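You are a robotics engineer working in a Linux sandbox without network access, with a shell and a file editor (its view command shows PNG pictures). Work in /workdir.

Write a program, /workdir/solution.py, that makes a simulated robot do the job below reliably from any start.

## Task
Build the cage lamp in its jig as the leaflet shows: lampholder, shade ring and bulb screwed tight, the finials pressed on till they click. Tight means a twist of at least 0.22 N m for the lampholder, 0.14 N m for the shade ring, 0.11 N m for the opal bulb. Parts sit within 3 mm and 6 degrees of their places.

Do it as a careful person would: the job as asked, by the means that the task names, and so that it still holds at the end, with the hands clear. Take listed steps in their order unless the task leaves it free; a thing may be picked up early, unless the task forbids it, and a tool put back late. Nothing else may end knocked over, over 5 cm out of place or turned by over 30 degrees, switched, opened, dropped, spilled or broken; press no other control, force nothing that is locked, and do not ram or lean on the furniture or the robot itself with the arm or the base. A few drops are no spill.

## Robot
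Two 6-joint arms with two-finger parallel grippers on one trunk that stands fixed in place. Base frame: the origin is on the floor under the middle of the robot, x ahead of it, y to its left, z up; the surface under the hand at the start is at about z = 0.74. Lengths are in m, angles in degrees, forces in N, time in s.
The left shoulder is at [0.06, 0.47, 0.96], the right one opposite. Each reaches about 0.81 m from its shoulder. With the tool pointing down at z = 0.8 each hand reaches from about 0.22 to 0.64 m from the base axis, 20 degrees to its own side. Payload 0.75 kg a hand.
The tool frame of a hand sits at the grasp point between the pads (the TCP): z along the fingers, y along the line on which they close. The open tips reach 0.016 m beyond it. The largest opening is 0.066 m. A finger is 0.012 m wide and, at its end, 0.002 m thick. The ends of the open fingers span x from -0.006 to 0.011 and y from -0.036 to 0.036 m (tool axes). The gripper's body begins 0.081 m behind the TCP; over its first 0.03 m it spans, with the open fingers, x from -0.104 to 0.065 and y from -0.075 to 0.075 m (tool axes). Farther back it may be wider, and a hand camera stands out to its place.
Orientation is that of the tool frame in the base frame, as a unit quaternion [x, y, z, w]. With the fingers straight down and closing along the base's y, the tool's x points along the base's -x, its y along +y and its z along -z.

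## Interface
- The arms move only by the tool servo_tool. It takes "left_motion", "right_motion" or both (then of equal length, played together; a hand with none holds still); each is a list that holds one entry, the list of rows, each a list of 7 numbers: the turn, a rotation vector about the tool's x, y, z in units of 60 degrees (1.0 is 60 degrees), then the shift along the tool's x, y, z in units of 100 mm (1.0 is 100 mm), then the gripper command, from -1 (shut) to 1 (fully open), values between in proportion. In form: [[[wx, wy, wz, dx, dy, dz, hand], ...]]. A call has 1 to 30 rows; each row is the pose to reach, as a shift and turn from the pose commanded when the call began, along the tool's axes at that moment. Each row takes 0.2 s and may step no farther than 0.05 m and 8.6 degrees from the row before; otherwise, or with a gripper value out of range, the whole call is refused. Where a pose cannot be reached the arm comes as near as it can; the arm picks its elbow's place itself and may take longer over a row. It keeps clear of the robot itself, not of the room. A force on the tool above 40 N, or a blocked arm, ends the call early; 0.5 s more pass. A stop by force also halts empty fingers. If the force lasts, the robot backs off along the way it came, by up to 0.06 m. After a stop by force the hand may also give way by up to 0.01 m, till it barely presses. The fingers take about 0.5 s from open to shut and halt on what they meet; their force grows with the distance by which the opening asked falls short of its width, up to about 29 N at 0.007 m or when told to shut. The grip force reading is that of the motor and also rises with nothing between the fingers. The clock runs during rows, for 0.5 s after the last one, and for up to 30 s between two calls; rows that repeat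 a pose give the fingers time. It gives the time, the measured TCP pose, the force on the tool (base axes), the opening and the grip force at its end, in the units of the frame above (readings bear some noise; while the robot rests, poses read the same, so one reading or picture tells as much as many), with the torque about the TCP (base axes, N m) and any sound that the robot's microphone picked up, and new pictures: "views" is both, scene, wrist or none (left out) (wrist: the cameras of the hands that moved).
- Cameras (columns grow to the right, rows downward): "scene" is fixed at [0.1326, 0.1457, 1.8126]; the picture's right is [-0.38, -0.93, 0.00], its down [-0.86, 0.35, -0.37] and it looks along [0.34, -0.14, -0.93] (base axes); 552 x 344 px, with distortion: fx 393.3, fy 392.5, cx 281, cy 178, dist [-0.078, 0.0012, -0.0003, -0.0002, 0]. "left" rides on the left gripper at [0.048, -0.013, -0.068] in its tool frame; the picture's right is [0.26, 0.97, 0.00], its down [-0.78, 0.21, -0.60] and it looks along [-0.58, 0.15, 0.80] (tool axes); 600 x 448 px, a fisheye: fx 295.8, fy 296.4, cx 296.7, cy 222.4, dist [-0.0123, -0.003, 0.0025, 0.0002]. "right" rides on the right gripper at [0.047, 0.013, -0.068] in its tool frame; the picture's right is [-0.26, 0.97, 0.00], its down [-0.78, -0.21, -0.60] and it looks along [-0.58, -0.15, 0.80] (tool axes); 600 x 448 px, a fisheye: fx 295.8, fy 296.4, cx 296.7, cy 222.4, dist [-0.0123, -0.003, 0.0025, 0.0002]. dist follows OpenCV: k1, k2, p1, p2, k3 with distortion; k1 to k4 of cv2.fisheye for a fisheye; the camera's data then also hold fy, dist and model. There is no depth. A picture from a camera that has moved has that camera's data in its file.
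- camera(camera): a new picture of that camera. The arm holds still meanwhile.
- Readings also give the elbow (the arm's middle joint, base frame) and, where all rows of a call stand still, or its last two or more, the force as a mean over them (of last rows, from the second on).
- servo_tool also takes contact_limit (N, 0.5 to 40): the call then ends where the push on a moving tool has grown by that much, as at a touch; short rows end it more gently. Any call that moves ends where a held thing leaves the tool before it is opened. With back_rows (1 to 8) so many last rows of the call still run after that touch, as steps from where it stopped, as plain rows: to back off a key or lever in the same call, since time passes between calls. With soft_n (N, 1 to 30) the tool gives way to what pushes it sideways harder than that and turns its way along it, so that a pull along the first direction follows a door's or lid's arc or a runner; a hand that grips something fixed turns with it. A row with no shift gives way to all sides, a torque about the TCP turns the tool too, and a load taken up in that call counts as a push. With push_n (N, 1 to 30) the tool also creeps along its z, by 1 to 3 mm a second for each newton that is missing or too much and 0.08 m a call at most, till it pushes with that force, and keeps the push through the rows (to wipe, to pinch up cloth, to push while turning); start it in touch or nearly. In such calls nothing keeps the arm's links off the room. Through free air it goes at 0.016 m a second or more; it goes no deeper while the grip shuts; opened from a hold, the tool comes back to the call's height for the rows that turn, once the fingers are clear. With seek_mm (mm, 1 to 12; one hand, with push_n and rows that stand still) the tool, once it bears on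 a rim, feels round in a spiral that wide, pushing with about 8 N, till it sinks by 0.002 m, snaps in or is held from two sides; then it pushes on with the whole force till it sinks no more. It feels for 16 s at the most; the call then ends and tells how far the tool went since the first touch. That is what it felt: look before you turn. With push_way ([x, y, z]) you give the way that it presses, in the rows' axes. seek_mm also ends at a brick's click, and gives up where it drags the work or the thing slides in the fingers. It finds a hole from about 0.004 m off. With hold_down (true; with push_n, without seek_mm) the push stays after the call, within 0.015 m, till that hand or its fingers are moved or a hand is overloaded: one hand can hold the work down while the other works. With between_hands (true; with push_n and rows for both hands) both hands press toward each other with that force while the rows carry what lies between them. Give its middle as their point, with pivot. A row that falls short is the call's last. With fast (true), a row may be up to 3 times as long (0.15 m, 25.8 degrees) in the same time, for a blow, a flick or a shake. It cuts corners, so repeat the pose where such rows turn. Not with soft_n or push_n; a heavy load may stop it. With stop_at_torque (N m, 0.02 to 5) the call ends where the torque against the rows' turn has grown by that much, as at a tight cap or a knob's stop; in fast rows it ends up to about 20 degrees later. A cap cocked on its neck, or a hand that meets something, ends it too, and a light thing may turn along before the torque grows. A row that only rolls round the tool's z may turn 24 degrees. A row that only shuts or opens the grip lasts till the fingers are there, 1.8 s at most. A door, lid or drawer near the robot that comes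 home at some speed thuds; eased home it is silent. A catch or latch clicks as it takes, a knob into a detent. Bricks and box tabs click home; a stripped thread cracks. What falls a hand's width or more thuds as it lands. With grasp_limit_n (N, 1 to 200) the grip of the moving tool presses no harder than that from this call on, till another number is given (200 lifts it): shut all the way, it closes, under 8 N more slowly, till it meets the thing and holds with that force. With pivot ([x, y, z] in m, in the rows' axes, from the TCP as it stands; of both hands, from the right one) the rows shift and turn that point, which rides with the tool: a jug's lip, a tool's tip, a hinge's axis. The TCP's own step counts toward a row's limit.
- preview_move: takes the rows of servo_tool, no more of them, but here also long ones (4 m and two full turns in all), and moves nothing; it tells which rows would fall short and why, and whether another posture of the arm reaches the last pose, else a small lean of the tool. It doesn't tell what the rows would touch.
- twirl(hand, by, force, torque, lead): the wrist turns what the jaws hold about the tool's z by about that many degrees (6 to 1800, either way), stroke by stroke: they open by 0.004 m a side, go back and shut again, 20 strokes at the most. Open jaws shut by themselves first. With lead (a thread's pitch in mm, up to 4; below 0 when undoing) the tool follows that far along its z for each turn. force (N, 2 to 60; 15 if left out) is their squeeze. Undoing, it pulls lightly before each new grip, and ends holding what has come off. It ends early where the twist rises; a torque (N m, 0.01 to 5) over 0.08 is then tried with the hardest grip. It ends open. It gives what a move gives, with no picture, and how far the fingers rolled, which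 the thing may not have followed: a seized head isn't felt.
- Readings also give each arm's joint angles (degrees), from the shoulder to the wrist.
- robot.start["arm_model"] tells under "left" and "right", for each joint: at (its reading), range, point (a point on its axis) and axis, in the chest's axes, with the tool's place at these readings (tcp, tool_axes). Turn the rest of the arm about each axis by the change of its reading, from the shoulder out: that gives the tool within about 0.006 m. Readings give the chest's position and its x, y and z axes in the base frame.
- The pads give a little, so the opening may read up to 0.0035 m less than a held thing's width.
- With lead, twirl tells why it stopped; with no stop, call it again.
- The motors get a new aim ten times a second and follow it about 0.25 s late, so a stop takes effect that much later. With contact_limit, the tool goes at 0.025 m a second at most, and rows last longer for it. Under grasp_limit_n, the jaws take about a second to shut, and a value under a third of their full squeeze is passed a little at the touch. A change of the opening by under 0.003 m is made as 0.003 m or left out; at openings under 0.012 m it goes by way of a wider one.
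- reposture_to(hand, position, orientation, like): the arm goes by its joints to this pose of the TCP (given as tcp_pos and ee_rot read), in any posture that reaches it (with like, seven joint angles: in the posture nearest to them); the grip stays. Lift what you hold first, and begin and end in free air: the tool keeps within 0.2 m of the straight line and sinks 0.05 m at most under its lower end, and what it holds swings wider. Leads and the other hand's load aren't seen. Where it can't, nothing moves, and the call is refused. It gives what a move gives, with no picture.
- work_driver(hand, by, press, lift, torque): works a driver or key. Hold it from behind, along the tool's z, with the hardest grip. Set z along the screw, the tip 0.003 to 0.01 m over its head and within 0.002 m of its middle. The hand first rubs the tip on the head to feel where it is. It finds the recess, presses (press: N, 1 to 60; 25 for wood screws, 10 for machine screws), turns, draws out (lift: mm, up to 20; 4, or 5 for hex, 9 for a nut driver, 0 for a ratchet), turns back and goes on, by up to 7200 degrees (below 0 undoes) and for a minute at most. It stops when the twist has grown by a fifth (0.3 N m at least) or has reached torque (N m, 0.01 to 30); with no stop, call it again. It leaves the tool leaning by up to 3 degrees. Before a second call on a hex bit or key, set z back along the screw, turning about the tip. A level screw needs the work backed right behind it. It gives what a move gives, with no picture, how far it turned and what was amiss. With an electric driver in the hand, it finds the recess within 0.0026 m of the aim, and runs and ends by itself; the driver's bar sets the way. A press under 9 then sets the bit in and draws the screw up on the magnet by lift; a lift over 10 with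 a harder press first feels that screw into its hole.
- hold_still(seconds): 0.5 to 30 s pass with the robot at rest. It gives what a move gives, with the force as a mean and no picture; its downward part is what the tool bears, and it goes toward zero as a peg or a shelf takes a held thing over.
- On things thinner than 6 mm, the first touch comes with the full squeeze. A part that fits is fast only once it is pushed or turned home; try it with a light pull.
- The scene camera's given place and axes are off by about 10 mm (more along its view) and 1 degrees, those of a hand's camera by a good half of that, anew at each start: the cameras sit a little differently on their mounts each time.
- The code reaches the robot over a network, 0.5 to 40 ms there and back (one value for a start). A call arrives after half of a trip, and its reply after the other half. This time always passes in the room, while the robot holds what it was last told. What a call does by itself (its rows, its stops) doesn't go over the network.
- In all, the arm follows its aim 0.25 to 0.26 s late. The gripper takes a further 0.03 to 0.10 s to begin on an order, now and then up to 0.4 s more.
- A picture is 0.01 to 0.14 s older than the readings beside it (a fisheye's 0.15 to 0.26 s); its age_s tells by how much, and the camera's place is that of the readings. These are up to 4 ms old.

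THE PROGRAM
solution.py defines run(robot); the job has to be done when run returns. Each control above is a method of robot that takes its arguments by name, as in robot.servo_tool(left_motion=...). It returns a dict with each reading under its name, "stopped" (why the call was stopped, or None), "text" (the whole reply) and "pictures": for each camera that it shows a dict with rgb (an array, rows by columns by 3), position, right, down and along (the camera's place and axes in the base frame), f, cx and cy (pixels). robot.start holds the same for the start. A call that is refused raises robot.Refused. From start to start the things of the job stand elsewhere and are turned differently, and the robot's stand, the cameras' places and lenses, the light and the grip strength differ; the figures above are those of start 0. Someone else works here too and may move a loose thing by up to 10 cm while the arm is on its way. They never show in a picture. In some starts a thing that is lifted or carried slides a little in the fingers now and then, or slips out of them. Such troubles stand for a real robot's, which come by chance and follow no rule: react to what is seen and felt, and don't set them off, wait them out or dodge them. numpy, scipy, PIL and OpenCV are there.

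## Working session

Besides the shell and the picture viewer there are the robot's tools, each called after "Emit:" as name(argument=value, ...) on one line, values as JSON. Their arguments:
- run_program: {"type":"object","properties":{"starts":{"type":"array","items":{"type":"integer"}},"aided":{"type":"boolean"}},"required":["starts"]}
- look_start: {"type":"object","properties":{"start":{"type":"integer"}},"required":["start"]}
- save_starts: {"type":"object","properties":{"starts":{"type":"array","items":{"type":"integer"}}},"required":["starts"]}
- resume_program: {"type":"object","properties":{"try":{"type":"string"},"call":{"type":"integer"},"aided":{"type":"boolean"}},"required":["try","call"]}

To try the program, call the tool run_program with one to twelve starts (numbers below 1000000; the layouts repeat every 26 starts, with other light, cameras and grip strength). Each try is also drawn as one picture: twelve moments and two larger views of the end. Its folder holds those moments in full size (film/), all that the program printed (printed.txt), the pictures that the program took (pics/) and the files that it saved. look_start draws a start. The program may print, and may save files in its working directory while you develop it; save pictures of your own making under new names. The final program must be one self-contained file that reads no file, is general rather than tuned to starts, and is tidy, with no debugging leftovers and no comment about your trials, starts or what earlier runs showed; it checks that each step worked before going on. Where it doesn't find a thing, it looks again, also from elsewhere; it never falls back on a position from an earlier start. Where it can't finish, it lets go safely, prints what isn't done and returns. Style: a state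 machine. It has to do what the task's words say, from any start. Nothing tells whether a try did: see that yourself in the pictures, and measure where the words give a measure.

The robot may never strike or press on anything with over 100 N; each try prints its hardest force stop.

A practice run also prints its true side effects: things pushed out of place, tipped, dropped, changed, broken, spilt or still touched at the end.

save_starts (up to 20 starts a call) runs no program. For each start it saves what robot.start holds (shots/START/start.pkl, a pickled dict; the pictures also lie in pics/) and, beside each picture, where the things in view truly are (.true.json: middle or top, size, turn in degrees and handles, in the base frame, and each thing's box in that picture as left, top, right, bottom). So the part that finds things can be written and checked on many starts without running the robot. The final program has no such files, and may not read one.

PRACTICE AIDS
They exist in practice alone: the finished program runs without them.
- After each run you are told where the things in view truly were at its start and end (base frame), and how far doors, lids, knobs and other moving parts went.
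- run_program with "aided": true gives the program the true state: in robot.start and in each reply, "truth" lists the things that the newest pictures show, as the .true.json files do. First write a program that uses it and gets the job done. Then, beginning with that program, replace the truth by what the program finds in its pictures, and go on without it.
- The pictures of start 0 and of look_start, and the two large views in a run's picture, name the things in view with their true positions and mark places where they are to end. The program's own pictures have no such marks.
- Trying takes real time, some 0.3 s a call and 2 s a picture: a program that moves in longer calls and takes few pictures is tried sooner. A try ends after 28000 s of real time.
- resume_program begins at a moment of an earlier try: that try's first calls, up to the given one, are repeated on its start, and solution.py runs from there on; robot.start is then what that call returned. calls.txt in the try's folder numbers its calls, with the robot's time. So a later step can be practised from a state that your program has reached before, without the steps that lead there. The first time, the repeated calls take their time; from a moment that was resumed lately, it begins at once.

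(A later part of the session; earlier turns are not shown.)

```bash
cd /workdir && cat src/i_carry.py
```

```text
# ------------------------------------------------------------------ carries

HOVER, LIFT = 0.012, 0.035


def level(millimetres, yaw=0.0, radius=0.0):
    return pose(polar(radius / 1000, yaw, millimetres / 1000), rot(2, yaw))


# The leaflet's steps: the part, the thing that takes it, its poses on that thing (far ones first), and the heights
# over such a pose at which it has to get past a rim.
ASSEMBLY = {
    "cord grip": ("jig", [level(12)], (21,)),
    "collar": ("cord grip", [level(30)], (68, 55)),
    "hub": ("cord grip", [level(46)], (52, 39)),
    "lampholder": ("cord grip", [level(86)], (12,)),
    "sleeve": ("lampholder", [level(-14)], (70,)),
    "shade ring": ("lampholder", [level(36)], (20,)),
    "bulb": ("lampholder", [level(30)], (26,)),
    "rib": ("hub", [level(26, rad(yaw), 40) for yaw in (30, -30, 90, -90, 150, -150)], (21.4,)),
    "hoop": ("hub", [level(195.2, rad(30))], (14,)),
    "finial": ("rib", [level(175.3, 0, 35.7)], (9.2,)),
}
PEGS, LIGHT = ("cord grip", "bulb", "rib"), ("rib", "hoop", "finial")
PIN = np.array([0.0357, 0, 0.1845])

# The twist given to each thread lies well over what counts as tight, and under that of the thread below it.
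Thread = namedtuple("Thread", "twist turns travel")
THREADS = {"lampholder": Thread(0.65, 4.05, 0.006), "shade ring": Thread(0.35, 3.25, 0.0065), "bulb": Thread(0.28, 3, 0.011)}


class Seat:
    """A place for a part: on a base, or with none on the table or in the air."""

    def __init__(self, offset, base=None, rims=(0,)):
        self.offset, self.base, self.rims = offset, base, np.array(rims) / 1000
        self.entry = self.rims[0]

    @property
    def place(self):
        return self.base.place @ self.offset if self.base else self.offset


def seats_for(name, fitted):
    """The seats for a kind of part on the things fitted so far that are still empty."""
    base_name, offsets, rims = ASSEMBLY[name]
    return [Seat(offset, base, rims) for base in fitted if base.name == base_name for offset in offsets
            if not any(t.seat and t.seat.base is base and np.array_equal(t.seat.offset, offset) for t in fitted)]


def finished_lamp(jig):
    things = [jig]
    for name in ASSEMBLY:
        things += [Thing(name, seat.place) for seat in seats_for(name, things)]
    return things[1:]


class Carry:
    """An arm takes a thing with a copy of one style of grip and leaves it at a seat with another copy."""

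    def __init__(self, cost, arm, thing, style, take, seat, leave):
        grips = thing.grips
        self.cost, self.arm, self.thing, self.seat = cost, arm, thing, seat
        self.hold, self.width = grips.poses[style, take], grips.widths[style]
        self.turn = grips.turns[leave] @ inverse(grips.turns[take])

    @property
    def goal(self):
        return self.seat.place @ self.turn

    @property
    def height(self):
        """How far the thing is over its seat."""
        return (inverse(self.goal) @ self.thing.place)[2, 3]

    @property
    def at_seat(self):
        """Whether the thing is on its way down to a seat on the lamp."""
        return bool(self.seat.base) and norm((self.thing.place - self.goal)[:2, 3]) < 0.02 and self.height > -0.02

    def tool(self, height):
        """The pose of the tool at which its load is a height over its seat."""
        return self.goal @ pose(height * UP) @ inverse(self.arm.grip)

    def landmarks(self, ribs=()):
        """Points of the thing and of its base that a view should show, most of them near where the two meet."""
        points = np.vstack([apply(part.place, part.shape.points) for part in (self.thing, *(ribs or [self.seat.base]))])
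        mouths = [apply(rib.place, PIN) for rib in ribs] or [apply(self.goal, self.seat.entry * UP)]
        order = np.argsort(norm(points[:, None] - mouths, axis=-1).min(1))
        return points[order[np.int32(np.linspace(0, 1, 70, endpoint=False) ** 3 * len(points))]]

    def aim_at_pins(self, ribs):
        """Shifts and turns the hoop's goal so that its eyes, which are long outward, fit the pins best."""
        x, y, _ = apply(inverse(self.goal), [apply(rib.place, PIN) for rib in ribs]).T
        radii, angles = np.hypot(x, y), np.arctan2(y, x)
        slopes = np.vstack([np.c_[-np.sin(angles), np.cos(angles), radii], np.c_[np.cos(angles), np.sin(angles), 0 * radii]])
        x, y, spin = np.linalg.lstsq(slopes, np.r_[wrap(angles, rad(60)) * radii, radii - radii.mean()], rcond=None)[0]
        self.turn = self.turn @ pose((x, y, 0), rot(2, spin))

    def pass_rim(self, rim, failures):
        """Lowers the thing past a rim, with slanting stabs and then with rocking where it catches."""
        arm, name, mouth = self.arm, self.thing.name, apply(self.goal, rim * UP)
        if self.height > rim + 0.006:
            arm.slide(self.tool(rim + 0.003), 0.01)
            arm.arrive(arm.joints(self.tool(rim + 0.003)))
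        arm.slide(self.tool(rim - 0.006), 0.004)
        outward = heading(mouth - shoulder(arm.side))
        sign, spread = (1 if name in PEGS else -1), 0.0008 + 0.0002 * min(failures, 3)
        for attempt, (aside, twist) in enumerate(((0, 0), (1, 1), (-1, -1), (0.5, -1), (-0.5, 1))):
            if self.height < rim - 0.003:
                break
            tool = turned(self.tool(rim), (not self.thing.round) * rad(twist * (0.5 if name == "hoop" else 2)) * UP, mouth)
            if attempt < 2 or name in LIGHT:
                tool = shifted(tool, polar(aside * spread, outward + np.pi / 2))
                arm.stab(tool, mouth, polar(1, outward), 0 if name in ("hoop", "finial") else sign * rad(3))
            else:
                stroke = sign * np.array([-0.0025, 0.003 + 0.02 * (mouth[2] - TABLE - 0.033)])
                arm.rock(tool, mouth, polar(1, outward + rad(130 * attempt + 50 * failures - 260)), stroke, rad(4))
        return self.height < rim - 0.003

    def sink_to(self, height):
        """Pushes the thing down, harder each time, until it is felt at that height over its seat."""
        for beyond in (0.004, 0.009, 0.016):
            self.arm.slide(self.tool(height - beyond), 0.008)
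            if self.height < height + 0.0035:
                return True
        return False


def strokes(costs):
    """For each copy of a grip, how many clockwise steps to further copies stay possible."""
    possible = [np.isfinite(np.roll(costs, k, 1)) for k in range(costs.shape[1] // 2 + 1)]
    return np.cumprod(possible, 0)[1:].sum(0)


class Carrier:
    """Finds the carries that bring one of some like things to one of some seats."""

    EASY, DETOUR = 3.0, 2.5

    def __init__(self, cell, things):
        self.cell, self.things, self.grips = cell, things, things[0].grips
        self.takes = {(arm, thing): self.take_costs(arm, thing, thing.place) for thing in things for arm in cell.arms}

    def take_costs(self, arm, thing, place):
        obstacles = Obstacles(self.cell.spheres([thing]))
        return self.grips.costs_at(arm, place, self.cell.lift_for(thing), obstacles) + self.grips.costs[:, None]

    def leave_costs(self, arm, seat, without=()):
        obstacles = Obstacles(self.cell.spheres(without))
        costs = self.grips.costs_at(arm, seat.place, seat.entry + HOVER, obstacles)
        if seat.base and self.things[0].name in THREADS:
            steps = strokes(costs)
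            costs = np.where(steps >= 2, costs + np.clip(2 - steps / 4, 0, 2), np.inf)
        return costs + 0.8 * (1 + (seat.place @ self.grips.poses)[..., 2, 2])

    @staticmethod
    def join(arm, thing, takes, seat, leaves):
        totals = takes.min(1) + leaves.min(1)
        style = totals.argmin()
        return Carry(totals[style], arm, thing, style, takes[style].argmin(), seat, leaves[style].argmin())

    def direct(self, leaves):
        return min((self.join(arm, thing, takes, seat, costs) for (arm, thing), takes in self.takes.items()
                    for (other, seat), costs in leaves.items() if other is arm), key=lambda carry: carry.cost)

    def aside(self, most=4):
        """Carries to free spots on the table."""
        for spot in self.cell.free_spots(self.things[0].shape.radius)[:most]:
            seat = Seat(spot)
            carry = self.direct({(arm, seat): self.leave_costs(arm, seat) for arm in self.cell.arms})
            if np.isfinite(carry.cost):
                yield carry

    def by_table(self, leaves):
        for first in self.aside():
            takes = {arm: self.take_costs(arm, first.thing, first.goal) for arm in self.cell.arms}
            then = min(self.join(arm, first.thing, takes[arm], seat, costs).cost for (arm, seat), costs in leaves.items())
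            if np.isfinite(then):
                return first.cost + then, [first]
        return np.inf, []

    def by_hand(self, leaves):
        """Two carries that meet in the air, where one hand takes the thing from the other."""
        grips, chance = self.grips, np.random.default_rng(3)
        axes = Rotation.random(1500, random_state=3).as_matrix()
        places = pose(chance.normal([0.3, 0, 1.03], [0.06, 0.12, 0.05], (1500, 3)) - axes @ self.things[0].shape.middle, axes)
        obstacles = Obstacles(self.cell.spheres(self.things))

        def cheapest(table, arm):
            rows = [(costs[style].min(), key, style, costs[style].argmin()) for (own, key), costs in table.items()
                    if own is arm for style in np.flatnonzero(np.isfinite(costs).any(1))]
            return sorted(rows, key=lambda row: row[0])[:60]

        def hands(style, copy):
            hold, opening = grips.poses[style, copy], opening_for(grips.widths[style])
            return np.vstack([placed(backed(hold, back), hand_balls(opening)) for back in (0, STAND_OFF / 2, STAND_OFF)])

        pairs = sorted(((a[0] + b[0], giver, a[1:], b[1:], copy) for giver in self.cell.arms
                        for a in cheapest(self.takes, giver) for b in cheapest(leaves, giver.other)
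                        for copy in range(0, len(grips.turns), 3)), key=lambda pair: pair[0])
        best, tried = (np.inf, []), 0
        for cost, giver, (thing, style, take), (seat, next_style, leave), copy in pairs[:3000]:
            if cost > best[0] or tried > 25:
                break
            one, two = hands(style, take), hands(next_style, copy)
            if (norm(one[:, None, :3] - two[:, :3], axis=-1) - one[:, 3:] - two[:, 3]).min() < 0.008:
                continue
            tried += 1
            postures = [arm.linkage.joints(np.array([places @ hold, backed(places @ hold, STAND_OFF)])) for arm, hold in
                        ((giver, grips.poses[style, take]), (giver.other, grips.poses[next_style, copy]))]
            costs = cost + sum(arm.strain(q).max(0) for arm, q in zip((giver, giver.other), postures)) + 0.3 * (1 - axes[:, 2, 2])
            for k in np.argsort(costs)[:8]:
                if costs[k] >= best[0]:
                    break
                one, two = (arm.spheres(q[:, k], OPEN).reshape(-1, 4) for arm, q in zip((giver, giver.other), postures))
                links = two[two[:, 3] > 0.04]
                if (obstacles.gaps(np.vstack([one, two, thing.spheres(places[k])]), headroom=3).min() > 0.03
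                        and (norm(one[:, None, :3] - links[:, :3], axis=-1) - one[:, 3:] - links[:, 3]).min() > 0.02):
                    best = costs[k], [Carry(cost, giver, thing, style, take, Seat(places[k]), take),
                                      Carry(cost, giver.other, thing, next_style, copy, seat, leave)]
        return best

    def plan(self, seat):
        leaves = {(arm, seat): self.leave_costs(arm, seat, self.things * (len(self.things) == 1)) for arm in self.cell.arms}
        carry = self.direct(leaves)
        if carry.cost < self.EASY:
            return [carry]
        cost, carries = (self.by_hand if self.things[0].name in PEGS else self.by_table)(leaves)
        if cost + self.DETOUR < carry.cost:
            return carries
        if np.isinf(carry.cost):
            raise Setback(f"no way was found to carry the {self.things[0].name}")
        return [carry]


class Turner:
    """Turns a part on its thread, stroke by stroke, with the grip that allows the longest strokes."""

    STEP, FREE = rad(15), 0.1

    def __init__(self, cell, thing, seat, turns):
        self.thing, self.seat, self.thread = thing, seat, THREADS[thing.name]
        grips, obstacles, options = thing.grips, Obstacles(cell.spheres([thing])), []
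        for arm in cell.arms:
            costs = grips.costs_at(arm, seat.place, 0, obstacles)
            steps = strokes(np.where(costs < 3.5, costs, np.inf))
            merits = np.minimum(steps, 10) - 0.3 * costs - 3 * grips.costs[:, None] - 8 * (1 + grips.poses[..., 2, 2])
            merits[steps < 2] = -np.inf
            best = np.unravel_index(merits.argmax(), merits.shape)
            options.append((merits[best] + (arm.load is thing), arm, grips.poses[best], grips.widths[best[0]], steps[best]))
        _, self.arm, self.hold, self.width, self.steps = max(options, key=lambda option: option[0])
        self.turns, self.idle, self.twist = turns, [0.15], 0.0

    @property
    def place(self):
        return self.seat.place @ pose(max(1 - self.turns / self.thread.turns, 0) * self.thread.travel * UP)

    def tool(self, step):
        return self.place @ pose(axes=rot(2, -step * self.STEP)) @ self.hold

    def sweep(self, first, last):
        return [self.tool(step) for step in np.linspace(first, last, int(2 * abs(last - first)) + 2)[1:]]

    def stroke(self):
        """One clockwise stroke: fast while the part runs free, then in small steps while its twist is
        measured against the reading of free strokes. Ends open, and tells whether the part is tight."""
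        arm, wanted, step = self.arm, self.thread.twist, 0.0
        arm.move_fingers(0)
        if abs(arm.width - self.width) > 0.007:
            raise Setback(f"the fingers missed the {self.thing.name}")
        before = self.twist
        if before <= self.FREE:
            try:
                arm.bear(self.sweep(0, self.steps), 3, stop_at_torque=0.08)
                step = self.steps
                self.idle.append(arm.torque[2])
            except Stopped:
                off = arm.tool[:3, :3] @ self.tool(0)[:3, :3].T
                step = np.clip(wrap(-heading(off[:, 0]) - 1.5) + 1.5, 0, None) / self.STEP
        while step < self.steps and self.twist < wanted:
            step += max(0.1, (wanted - self.twist) / 1.5)
            arm.bear([self.tool(step)], 3)
            self.twist = arm.torque[2] - max(np.median(self.idle), 0.1)
        self.turns += step * self.STEP / (2 * np.pi)
        arm.move_fingers(opening_for(self.width))
        tight = self.twist >= wanted or min(before, self.twist) > 0.6 * wanted
        if not tight:
            arm.bear(self.sweep(step, 0), 0)
        return tight
```

```bash
cd /workdir && cat src/k_job.py exp/rec.py mkdev.sh mk.sh
```

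```text
# ------------------------------------------------------------ state machine

class Job:
    """Each state is a method that does one piece of the work and returns the next state."""

    PATIENCE = 8

    def __init__(self, robot, cell=None):
        self.cell = cell or Cell(robot)
        self.carries, self.tidied, self.setbacks = [], [], Counter()
        self.turner = self.wanted = None
        self.lost = False

    def run(self, state):
        while state:
            state = self.step(state)

    def step(self, state):
        try:
            return state()
        except (Setback, self.cell.robot.Refused) as setback:
            print(f"{state.__name__}: {setback}")
            self.setbacks[len(self.cell.fitted)] += 1
            self.lost = isinstance(setback, Lost)
            return self.recover if self.failures < self.PATIENCE else self.finish

    @property
    def failures(self):
        """How often the present step has gone wrong."""
        return self.setbacks[len(self.cell.fitted)]

    @property
    def carry(self):
        return self.carries[0]

    def survey(self):
        """Looks over the table."""
        cell = self.cell
        for arm in cell.arms:
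            arm.take_aim()
        cell.take_stock(cell.scan(0.01 * self.failures))
        return self.tidy

    def tidy(self):
        """Moves parts away from the jig that the growing lamp would put out of reach."""
        cell, order = self.cell, list(ASSEMBLY)
        lamp = finished_lamp(cell.jig)
        for thing in cell.things:
            if (thing.name in order[1:] and not thing.seat and thing not in self.tidied
                    and norm((thing.middle - cell.jig.middle)[:2]) < 0.19):
                self.tidied.append(thing)
                earlier = order[:order.index(thing.name)]
                gone = [thing] + [other for other in cell.things if other.name in earlier]
                obstacles = Obstacles(np.vstack([cell.spheres(gone)] + [part.spheres() for part in lamp if part.name in earlier]))
                if min(thing.grips.costs_at(arm, thing.place, LIFT, obstacles).min() for arm in cell.arms) > 1.8:
                    self.carries = list(islice(Carrier(cell, [thing]).aside(), 1))
                    if self.carries:
                        return self.fetch
        return self.choose

    def choose(self):
        """Picks the leaflet's next step and plans its carries."""
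        cell, self.carries, self.turner = self.cell, [], None
        for self.wanted in ASSEMBLY:
            seats = seats_for(self.wanted, cell.fitted)
            if seats:
                loose = [thing for thing in cell.named(self.wanted) if not thing.seat]
                if not loose:
                    return self.search_table
                self.carries = Carrier(cell, loose).plan(seats[0])
                return self.fetch
        return self.finish

    def fetch(self):
        """Brings the hand in front of the thing and looks whether it is still there."""
        cell, carry = self.cell, self.carry
        arm, thing, tool = carry.arm, carry.thing, carry.thing.place @ carry.hold
        arm.opening = opening_for(carry.width)
        cell.go(arm, arm.joints(arm.before(tool)), arm.joints([tool, raised(tool, cell.lift_for(thing))]))
        if arm.other.load:
            ways = arm.other.slack() * (1 + min(self.failures, 2) / 2)
            fit = cell.measure([Guess([thing], ways)], [cell.look(arm), cell.look(arm.other)], 0.0016)
        else:
            fit = cell.measure([Guess([thing], resting(thing.name, 0.002))], [cell.look(arm)])
        if fit.support[thing] < LIKELY:
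            raise Lost(f"the {thing.name} is not where it was")
        thing.place = shifted(fit.places[thing], fit.drifts[0])
        return self.grasp

    def grasp(self):
        """Closes the fingers on the thing and lifts it, or takes it over from the other hand."""
        cell, carry = self.cell, self.carry
        arm, thing, place, giver = carry.arm, carry.thing, carry.thing.place, carry.arm.other
        if giver.load:
            giver.grip = inverse(giver.tool) @ place
        arm.settle(place @ carry.hold, thing.middle)
        arm.move_fingers(0)
        cell.heard = ""
        if not max(carry.width - 0.005, 0.002) < arm.width < carry.width + 0.003:
            raise Lost(f"the fingers missed the {thing.name}")
        off, lift = inverse(place @ carry.hold) @ arm.tool, cell.lift_for(thing)
        arm.take(thing, inverse(carry.hold @ pose(off[:3, 3] * [1, 0, 1], rot(1, rotvec(off[:3, :3])[1]))))
        if giver.load:
            giver.let_go(giver.held)
        else:
            arm.slide(raised(arm.tool, lift))
        return self.bring

    def bring(self):
        """Carries the thing to a point over its seat, or to where the other hand takes it."""
        cell, carry, arm = self.cell, self.carry, self.carry.arm
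        if len(self.carries) > 1:
            cell.go(arm, arm.joints(carry.tool(0)))
            self.carries.pop(0)
            return self.fetch
        cell.go(arm, arm.joints(carry.tool(carry.seat.entry + HOVER)), arm.joints([carry.tool(0), arm.before(carry.tool(0))]))
        return self.align if carry.seat.base else self.set_down

    def set_down(self):
        """Leaves the thing on the table."""
        carry = self.carry
        carry.arm.slide(carry.tool(-0.003), 0.008)
        carry.arm.let_go(carry.width)
        carry.thing.place = carry.goal
        return self.tidy

    def align(self):
        """Measures the held part against the lamp, from its own hand and from the other one."""
        cell, carry = self.cell, self.carry
        arm, thing, base = carry.arm, carry.thing, carry.seat.base
        ribs = cell.named("rib") if thing.name == "hoop" else [base] if base.name == "rib" else []
        spared = arm.spheres(arm.joints([carry.tool(0), arm.before(carry.tool(0))]), OPEN).reshape(-1, 4)
        views = [cell.look(arm)]
        for _ in range(1 + (self.failures > 0)):
            views += cell.watch(arm.other, carry.landmarks(ribs), spared, beside=views[-1].eye)
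        fit = cell.gauge({thing: arm.slack() * (1 + min(self.failures, 3) / 2), **{rib: seated(rib) for rib in ribs}}, views)
        if fit.support[thing] < LIKELY:
            raise Setback(f"the {thing.name} is not seen in the hand")
        for rib in ribs:
            rib.place = fit.places[rib]
        arm.take(thing, inverse(arm.tool) @ fit.places[thing])
        if thing.name == "hoop":
            carry.aim_at_pins(ribs)
        return self.insert

    def insert(self):
        """Lowers the part past each rim on its way and onto its seat."""
        carry, name = self.carry, self.carry.thing.name
        for rim in carry.seat.rims:
            if not carry.pass_rim(rim, self.failures):
                raise Setback(f"the {name} did not go in")
        if name == "finial":
            return self.press
        if not carry.sink_to(THREADS[name].travel if name in THREADS else 0):
            raise Setback(f"the {name} did not go all the way down")
        return self.screw if name in THREADS else self.release

    def press(self):
        """Presses the finial down, harder each time, until it clicks."""
        for force in (8, 15, 22, 28, 33):
            if "click" in self.cell.heard:
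                break
            with suppress(Stopped):
                self.carry.arm.press(force)
        if "click" not in self.cell.heard:
            raise Setback("the finial did not click")
        return self.release

    def screw(self):
        """Leaves the part on its thread and takes the best grip for turning."""
        cell, carry = self.cell, self.carry
        self.turner = turner = Turner(cell, carry.thing, carry.seat, self.turner.turns if self.turner else 0.0)
        if carry.arm.load:
            carry.arm.let_go(carry.width)
        carry.thing.place, arm = turner.place, turner.arm
        arm.opening = opening_for(turner.width)
        cell.go(arm, arm.joints(arm.before(turner.tool(0))), arm.joints(turner.sweep(0, turner.steps)))
        arm.slide(turner.tool(0))
        return self.tighten

    def tighten(self):
        """Gives the part one more stroke; it has to get tight after about the turns that its thread has."""
        carry, turner, thing = self.carry, self.turner, self.carry.thing
        if not turner.stroke():
            if turner.turns > turner.thread.turns + 3:
                raise Lost(f"the {thing.name} does not get tight")
            return self.tighten
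        if turner.turns < turner.thread.turns - 1.5:
            raise Setback(f"the {thing.name} jams on its thread")
        thing.seat, thing.place = carry.seat, carry.goal
        self.carries = []
        turner.arm.let_go(turner.width)
        return self.choose

    def release(self):
        """Leaves the part on its seat."""
        self.carry.arm.let_go(self.carry.width)
        return self.verify

    def verify(self):
        """Looks whether the part sits on its seat; if it seems not to, looks again from elsewhere."""
        cell, carry, thing = self.cell, self.carry, self.carry.thing
        views = [cell.look(arm) for arm in cell.arms]
        for arm in (*cell.arms, None):
            if cell.perch(thing, carry.goal, carry.seat.rims, views) > LIKELY and carry.height < 0.004:
                thing.seat, thing.place = carry.seat, thing.place if thing.name == "rib" else carry.goal
                return self.choose
            if arm:
                views = views[-2:] + cell.watch(arm, carry.landmarks(), beside=views[-1].eye)
        raise Lost(f"the {thing.name} is not on its seat")

    def recover(self):
        """Frees the hands from whatever they met, and goes on with what they still hold."""
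        cell = self.cell
        if not self.carries:
            return self.choose if cell.things else self.survey
        carry = self.carry
        arm, thing = carry.arm, carry.thing
        for own in cell.arms:
            if own.emptied:
                own.load, self.lost = None, True
        if arm.load:
            arm.slide(raised(arm.tool, cell.lift_for(thing) if carry.at_seat else 0.001), 0.01)
            return self.bring
        for own in cell.arms:
            if not own.load and norm(own.tool[:3, 3] - thing.middle) < thing.shape.radius + 0.02:
                own.troubles.append(own.q)
                own.let_go(carry.width)
        if arm.other.load:
            return self.fetch
        return self.search if self.lost else self.screw if self.turner else self.choose

    def search(self):
        """Looks for a lost part: on the lamp if it was there, and on the table around its last place."""
        cell, carry, thing = self.cell, self.carry, self.carry.thing
        point = thing.middle
        if carry.at_seat:
            views = [view for arm in cell.arms for view in cell.watch(arm, carry.landmarks())]
            if cell.perch(thing, carry.goal, carry.seat.rims, views) > SURE:
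                return self.choose
        cell.things.remove(thing)
        self.carries = []
        cell.find_again(thing.name, cell.look_round(point))
        return self.choose

    def search_table(self):
        """Looks all over the table for the part that is wanted next."""
        if not self.cell.find_again(self.wanted, self.cell.scan(0.04 + 0.01 * self.failures)):
            raise Setback(f"no {self.wanted} was found")
        return self.choose

    def finish(self):
        """Clears the hands and tells what is not done."""
        cell = self.cell
        for arm in cell.arms:
            with suppress(Setback, cell.robot.Refused):
                cell.go(arm, posture(arm.side, *PARK))
        undone = Counter(name for name, (_, seats, _) in ASSEMBLY.items() for _ in range(6 if name == "finial" else len(seats)))
        undone -= Counter(thing.name for thing in cell.fitted)
        print("Not fitted: " + ", ".join(f"{count} x {name}" for name, count in undone.items()) if undone else "The lamp is built.")


def run(robot):
    job = Job(robot)
    job.run(job.survey)
# ---- dev recorder (not part of the final program)
import re as _re, pickle as _pk, os as _os, glob as _gl, json as _js, time as _tm, traceback as _tb
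np.set_printoptions(linewidth=200, suppress=True, precision=2)
_R = dict(state='', n=0, last=0, t=0.0, robot=None, job=None, reply=None, fits=0, index=[], log=None, truth=None)
class _Pickler(_pk.Pickler):
    def persistent_id(s, o):
        if isinstance(o, type) and globals().get(o.__name__) is o: return ('c', o.__name__)
        if o is _R['robot'] and o is not None: return ('r',)
class _Unpickler(_pk.Unpickler):
    def persistent_load(s, p): return globals()[p[1]] if p[0] == 'c' else _R['robot']
def _dump(o, f):
    with open(f, 'wb') as h: _Pickler(h, 4).dump(o)
def _load(f):
    with open(f, 'rb') as h: return _Unpickler(h).load()
View.__getstate__ = lambda s: {k: v for k, v in s.__dict__.items() if k not in ('rgb', 'free', 'tint')}
def _vset(s, d): s.__dict__.update(d); s.rgb = np.asarray(s.picture['rgb'], np.float32)
View.__setstate__ = _vset
def _log(*a):
    if _R['log']: print(*a, file=_R['log'], flush=True)
def _f(v, k=1, d=1): return '[' + ' '.join('%.*f' % (d, x * k) for x in np.ravel(v)) + ']'
def _rel(job, arm):
    if not job.carries: return ''
    c = job.carry
    if c.arm is not arm: return ''
    try:
        t = (inverse(c.goal) @ arm.load.place) if arm.load else inverse(c.thing.place @ c.hold) @ arm.tool
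        if arm.load: return 'seat' + _f(arm.load.place[:3, 3] - c.goal[:3, 3], 1e3) + _f(np.degrees(c.goal[:3, :3] @ rotvec(t[:3, :3])))
        return 'hold' + _f(t[:3, 3], 1e3) + _f(np.degrees(rotvec(t[:3, :3])))
    except Exception as e: return repr(e)
class _Robot:
    def __init__(s, r): s.r = r; s.start = r.start; s.Refused = r.Refused
    def __getattr__(s, name):
        f = getattr(s.r, name)
        def call(**k):
            r = f(**k); _R['n'] += 1
            if 'time_s' in r: _R.update(last=_R['n'], t=r['time_s'], reply=r)
            if r.get('truth'): _R['truth'] = r['truth']
            _R['pending'] = (name, k, r)
            if name == 'camera': _log('  %d camera %s' % (_R['n'], k.get('camera')))
            return r
        return call
_call0 = Cell.call
def _call(s, name, **k):
    r = _call0(s, name, **k)
    sides = [a for a in s.arms if a.side + '_motion' in k or k.get('hand') == a.side]
    extra = ' '.join(l for l in r['text'].splitlines() if not l.startswith(('left_', 'right_', 'chest', 'time')))
    for a in sides or s.arms:
        _log('  %d %.1fs %s %s%s %s %s w%.1f F%s T%s %s %s' % (_R['n'], r['time_s'], name[:5], a.side[0], len(k[a.side + '_motion'][0]) if a.side + '_motion' in k else '',
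             ''.join('%s=%s ' % (x, y) for x, y in k.items() if x not in ('left_motion', 'right_motion', 'hand', 'position', 'orientation', 'like')), _rel(_R['job'], a), a.width * 1e3, _f(a.force, 1, 0), _f(a.torque, 1, 2), r['stopped'] or '', _re.sub(r"\w+ joints allow a turn[^]]*]", "", extra)[:300]))
    job = _R['job']
    if job.carries and job.carry.thing.name in _R['cfg'].get('extra', ()) and _R['state'] in ('insert', 'press') and name == 'servo_tool':
        arms = [job.carry.arm.other] + [job.carry.arm] * (job.carry.thing.name == 'hoop')
        _dump(dict(cell=s, carry=job.carry, views=[s.look(a) for a in arms]), 'fit/%04d_x.pkl' % _R['last'])
    return r
Cell.call = _call
_measure0 = Cell.measure
def _measure(s, guesses, views, *a, **k):
    fit = _measure0(s, guesses, views, *a, **k); _R['fits'] += 1
    name = 'fit/%04d_%d_%s.pkl' % (_R['n'], _R['fits'], guesses[0].things[0].name.replace(' ', ''))
    if len(views) < 8: _dump(dict(cell=s, guesses=[(t, g.ways) for g in guesses for t in g.things], groups=guesses, views=views, places=[fit.places[t] for g in guesses for t in g.things], drifts=fit.drifts, truth=_R['truth']), name)
    _log('  FIT', name[4:-4], len(views), ' | '.join(' '.join('%s %.2f/%d' % (t.name, fit.support[t], fit.seen[t]) for t in g.things) + (' d%s%s' % (_f(fit.places[g.things[0]][:3, 3] - g.things[0].place[:3, 3], 1e3), _f(np.degrees(rotvec(g.move[:3, :3])))) if g.ways.size else '')
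         for g in guesses), 'drift', _f(fit.drifts, 1e3))
    return fit
Cell.measure = _measure
_SKIPPED = ('lampholder', 'sleeve', 'shade ring', 'bulb')
for _n in _SKIPPED: SHAPES['x' + _n] = SHAPES[_n]
def _probe(cell):
    open('/workdir/probe.pkl', 'w').close(); out = []; chance = np.random.default_rng(0)
    while len(out) < 260:
        arm = cell.arms[len(out) % 2]; g = SIDES[arm.side]
        a = pose([.40, -g * chance.uniform(-.2, .3), chance.choice([.76, .8, .9, 1.0, 1.1, 1.2])], tool_axes(chance.uniform(-np.pi, np.pi), chance.uniform(-.7, .9)))
        b = shifted(a, [-.36, 0, 0]); q = backward(arm.side, np.array([between(a, b, x) for x in np.linspace(0, 1, 6)]))
        if not np.isfinite(arm.strain(q)).all() or np.ptp(q, axis=0).max() > 1.5: continue
        o = inverse(forward(arm.side, arm.aim))
        rows = [np.r_[rotvec((o @ t)[:3, :3]) / rad(60), (o @ t)[:3, 3] / .1, 1].tolist() for t in [between(a, b, x) for x in np.linspace(0, 1, 25)]]
        try: text = cell.robot.r.preview_move(**{arm.side + '_motion': [rows]})['text']
        except Exception as e: text = repr(e)
        out.append((arm.side, a, b, text))
    _pk.dump(out, open('/workdir/probe.pkl', 'wb'))
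_step0 = Job.step
def _step(s, state):
    what = s.carry.thing.name if s.carries else ''
    name = 'ck/%04d_%02d_%s.pkl' % (_R['last'], len(_R['index']) % 100, state.__name__)
    _dump((s, state.__name__), name)
    r = _R['reply']; _R['index'].append((_os.path.abspath(name), state.__name__, _R['last'], _R['t'], np.r_[r['left_tcp_pos'], r['right_tcp_pos'], r['left_width'], r['right_width']]))
    _pk.dump(_R['index'], open('ck/index.pkl', 'wb'))
    _log('%s %s (call %d, %.0fs, cpu %.0f) wall %s' % (state.__name__.upper(), what, _R['last'], _R['t'], _tm.process_time(), _os.popen('date +%T').read().strip())); _R['state'] = state.__name__
    if _R['cfg'].get('skip') and state.__name__ == 'choose' and len(s.cell.fitted) == 4:
        for n in _SKIPPED:
            for t in s.cell.named(n): t.name = 'x' + n
            seat = seats_for(n, s.cell.fitted)[0]; t = Thing(n, seat.place); t.seat = seat; s.cell.things.append(t)
    if state.__name__ == 'tidy' and _R['cfg'].get('probe') and not _os.path.exists('/workdir/probe.pkl'): _probe(s.cell)
    stop = _R['cfg'].get('stop')
    if stop and state.__name__ == stop[0] and (len(stop) < 2 or what == stop[1]) and (len(stop) < 3 or sum(t.name == what and t.seat is not None for t in s.cell.things) >= stop[2]): return None
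    nxt = _step0(s, state)
    if state.__name__ in ('choose', 'tidy') and s.carries and nxt and nxt.__name__ == 'fetch':
        _log('  PLAN', ' + '.join('%s %s cost %.1f lean %d>%d' % (k.thing.name, k.arm.side, k.cost, np.degrees(np.arccos(-(k.thing.place @ k.hold)[2, 2])), np.degrees(np.arccos(-(k.goal @ k.hold)[2, 2]))) for k in s.carries))
    return nxt
Job.step = _step
_learn0 = Arm.arrive
def _learn(s, goal):
    with open('learn.pkl', 'ab') as h: _pk.dump((s.side, s.load.name if s.load else '', goal, s.q, s.middle, _R['n']), h)
    _learn0(s, goal)
Arm.arrive = _learn
_stock0 = Cell.take_stock
def _stock(s, views, *a, **k):
    _dump(dict(cell=s, views=views), 'survey%d.pkl' % _R['n']); _stock0(s, views, *a, **k)
    _log('  STOCK', ' '.join('%s%s' % (t.name, _f(t.middle, 1e3, 0)) for t in s.things))
Cell.take_stock = _stock
_setback0 = Setback.__init__
def _setback(s, *a): _setback0(s, *a); _log('  SETBACK', *a)
Setback.__init__ = _setback
def run(robot):
    for d in ('ck', 'fit'): _os.makedirs(d, exist_ok=True)
    r = _R['robot'] = _Robot(robot); _R['log'] = open('log.txt', 'w'); _R['reply'] = st = robot.start
    _R['cfg'] = cfg = _js.load(open('/workdir/cfg.json'))
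    if cfg.get('skip'): globals()['STEM'] = ('cord grip', 'hub')
    try:
        if st['time_s'] > 0.5:
            now = np.r_[st['left_tcp_pos'], st['right_tcp_pos'], st['left_width'], st['right_width']]
            rows = [row for f in sorted(_gl.glob('/workdir/runs/*/ck/index.pkl')) if cfg.get('try', '') in f for row in _pk.load(open(f, 'rb')) if row[1] in cfg.get('state', row[1])]
            row = min(rows, key=lambda row: round(norm(row[4] - now) * 1e3 + abs(row[3] - st['time_s']) * 0.1, 2))
            print('resume', row[0], row[3], st['time_s'], norm(row[4] - now)); _R.update(n=row[2], last=row[2], t=st['time_s'])
            job, state = _load(row[0]); _R['job'] = job
            for a in job.cell.arms: a.read(st)
            for k, v in Job(None, job.cell).__dict__.items(): job.__dict__.setdefault(k, v)
            job.run(getattr(job, cfg.get('enter', state)))
        else:
            job = _R['job'] = Job(r); job.run(job.survey)
    except Exception:
        _log(_tb.format_exc()); print(_tb.format_exc()[-700:])
    print('ended at call', _R['n'], 'time %.0f' % _R['t'], 'fitted', sum(t.seat is not None for t in _R['job'].cell.things))
#!/bin/bash
# mkdev.sh 'cfg json' [extra files] -> solution.py with the recorder
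cd /workdir; echo "${1:-{\}}" > cfg.json; shift; ./mk.sh src/[a-y]_*.py "$@" exp/rec.py; python -m py_compile solution.py
#!/bin/bash
# mk.sh files... -> solution.py
cd /workdir; python - "$@" <<'P'
import sys
open('solution.py','w').write('\n\n'.join(open(f).read().rstrip('\n')+'\n' for f in sys.argv[1:]))
P
```

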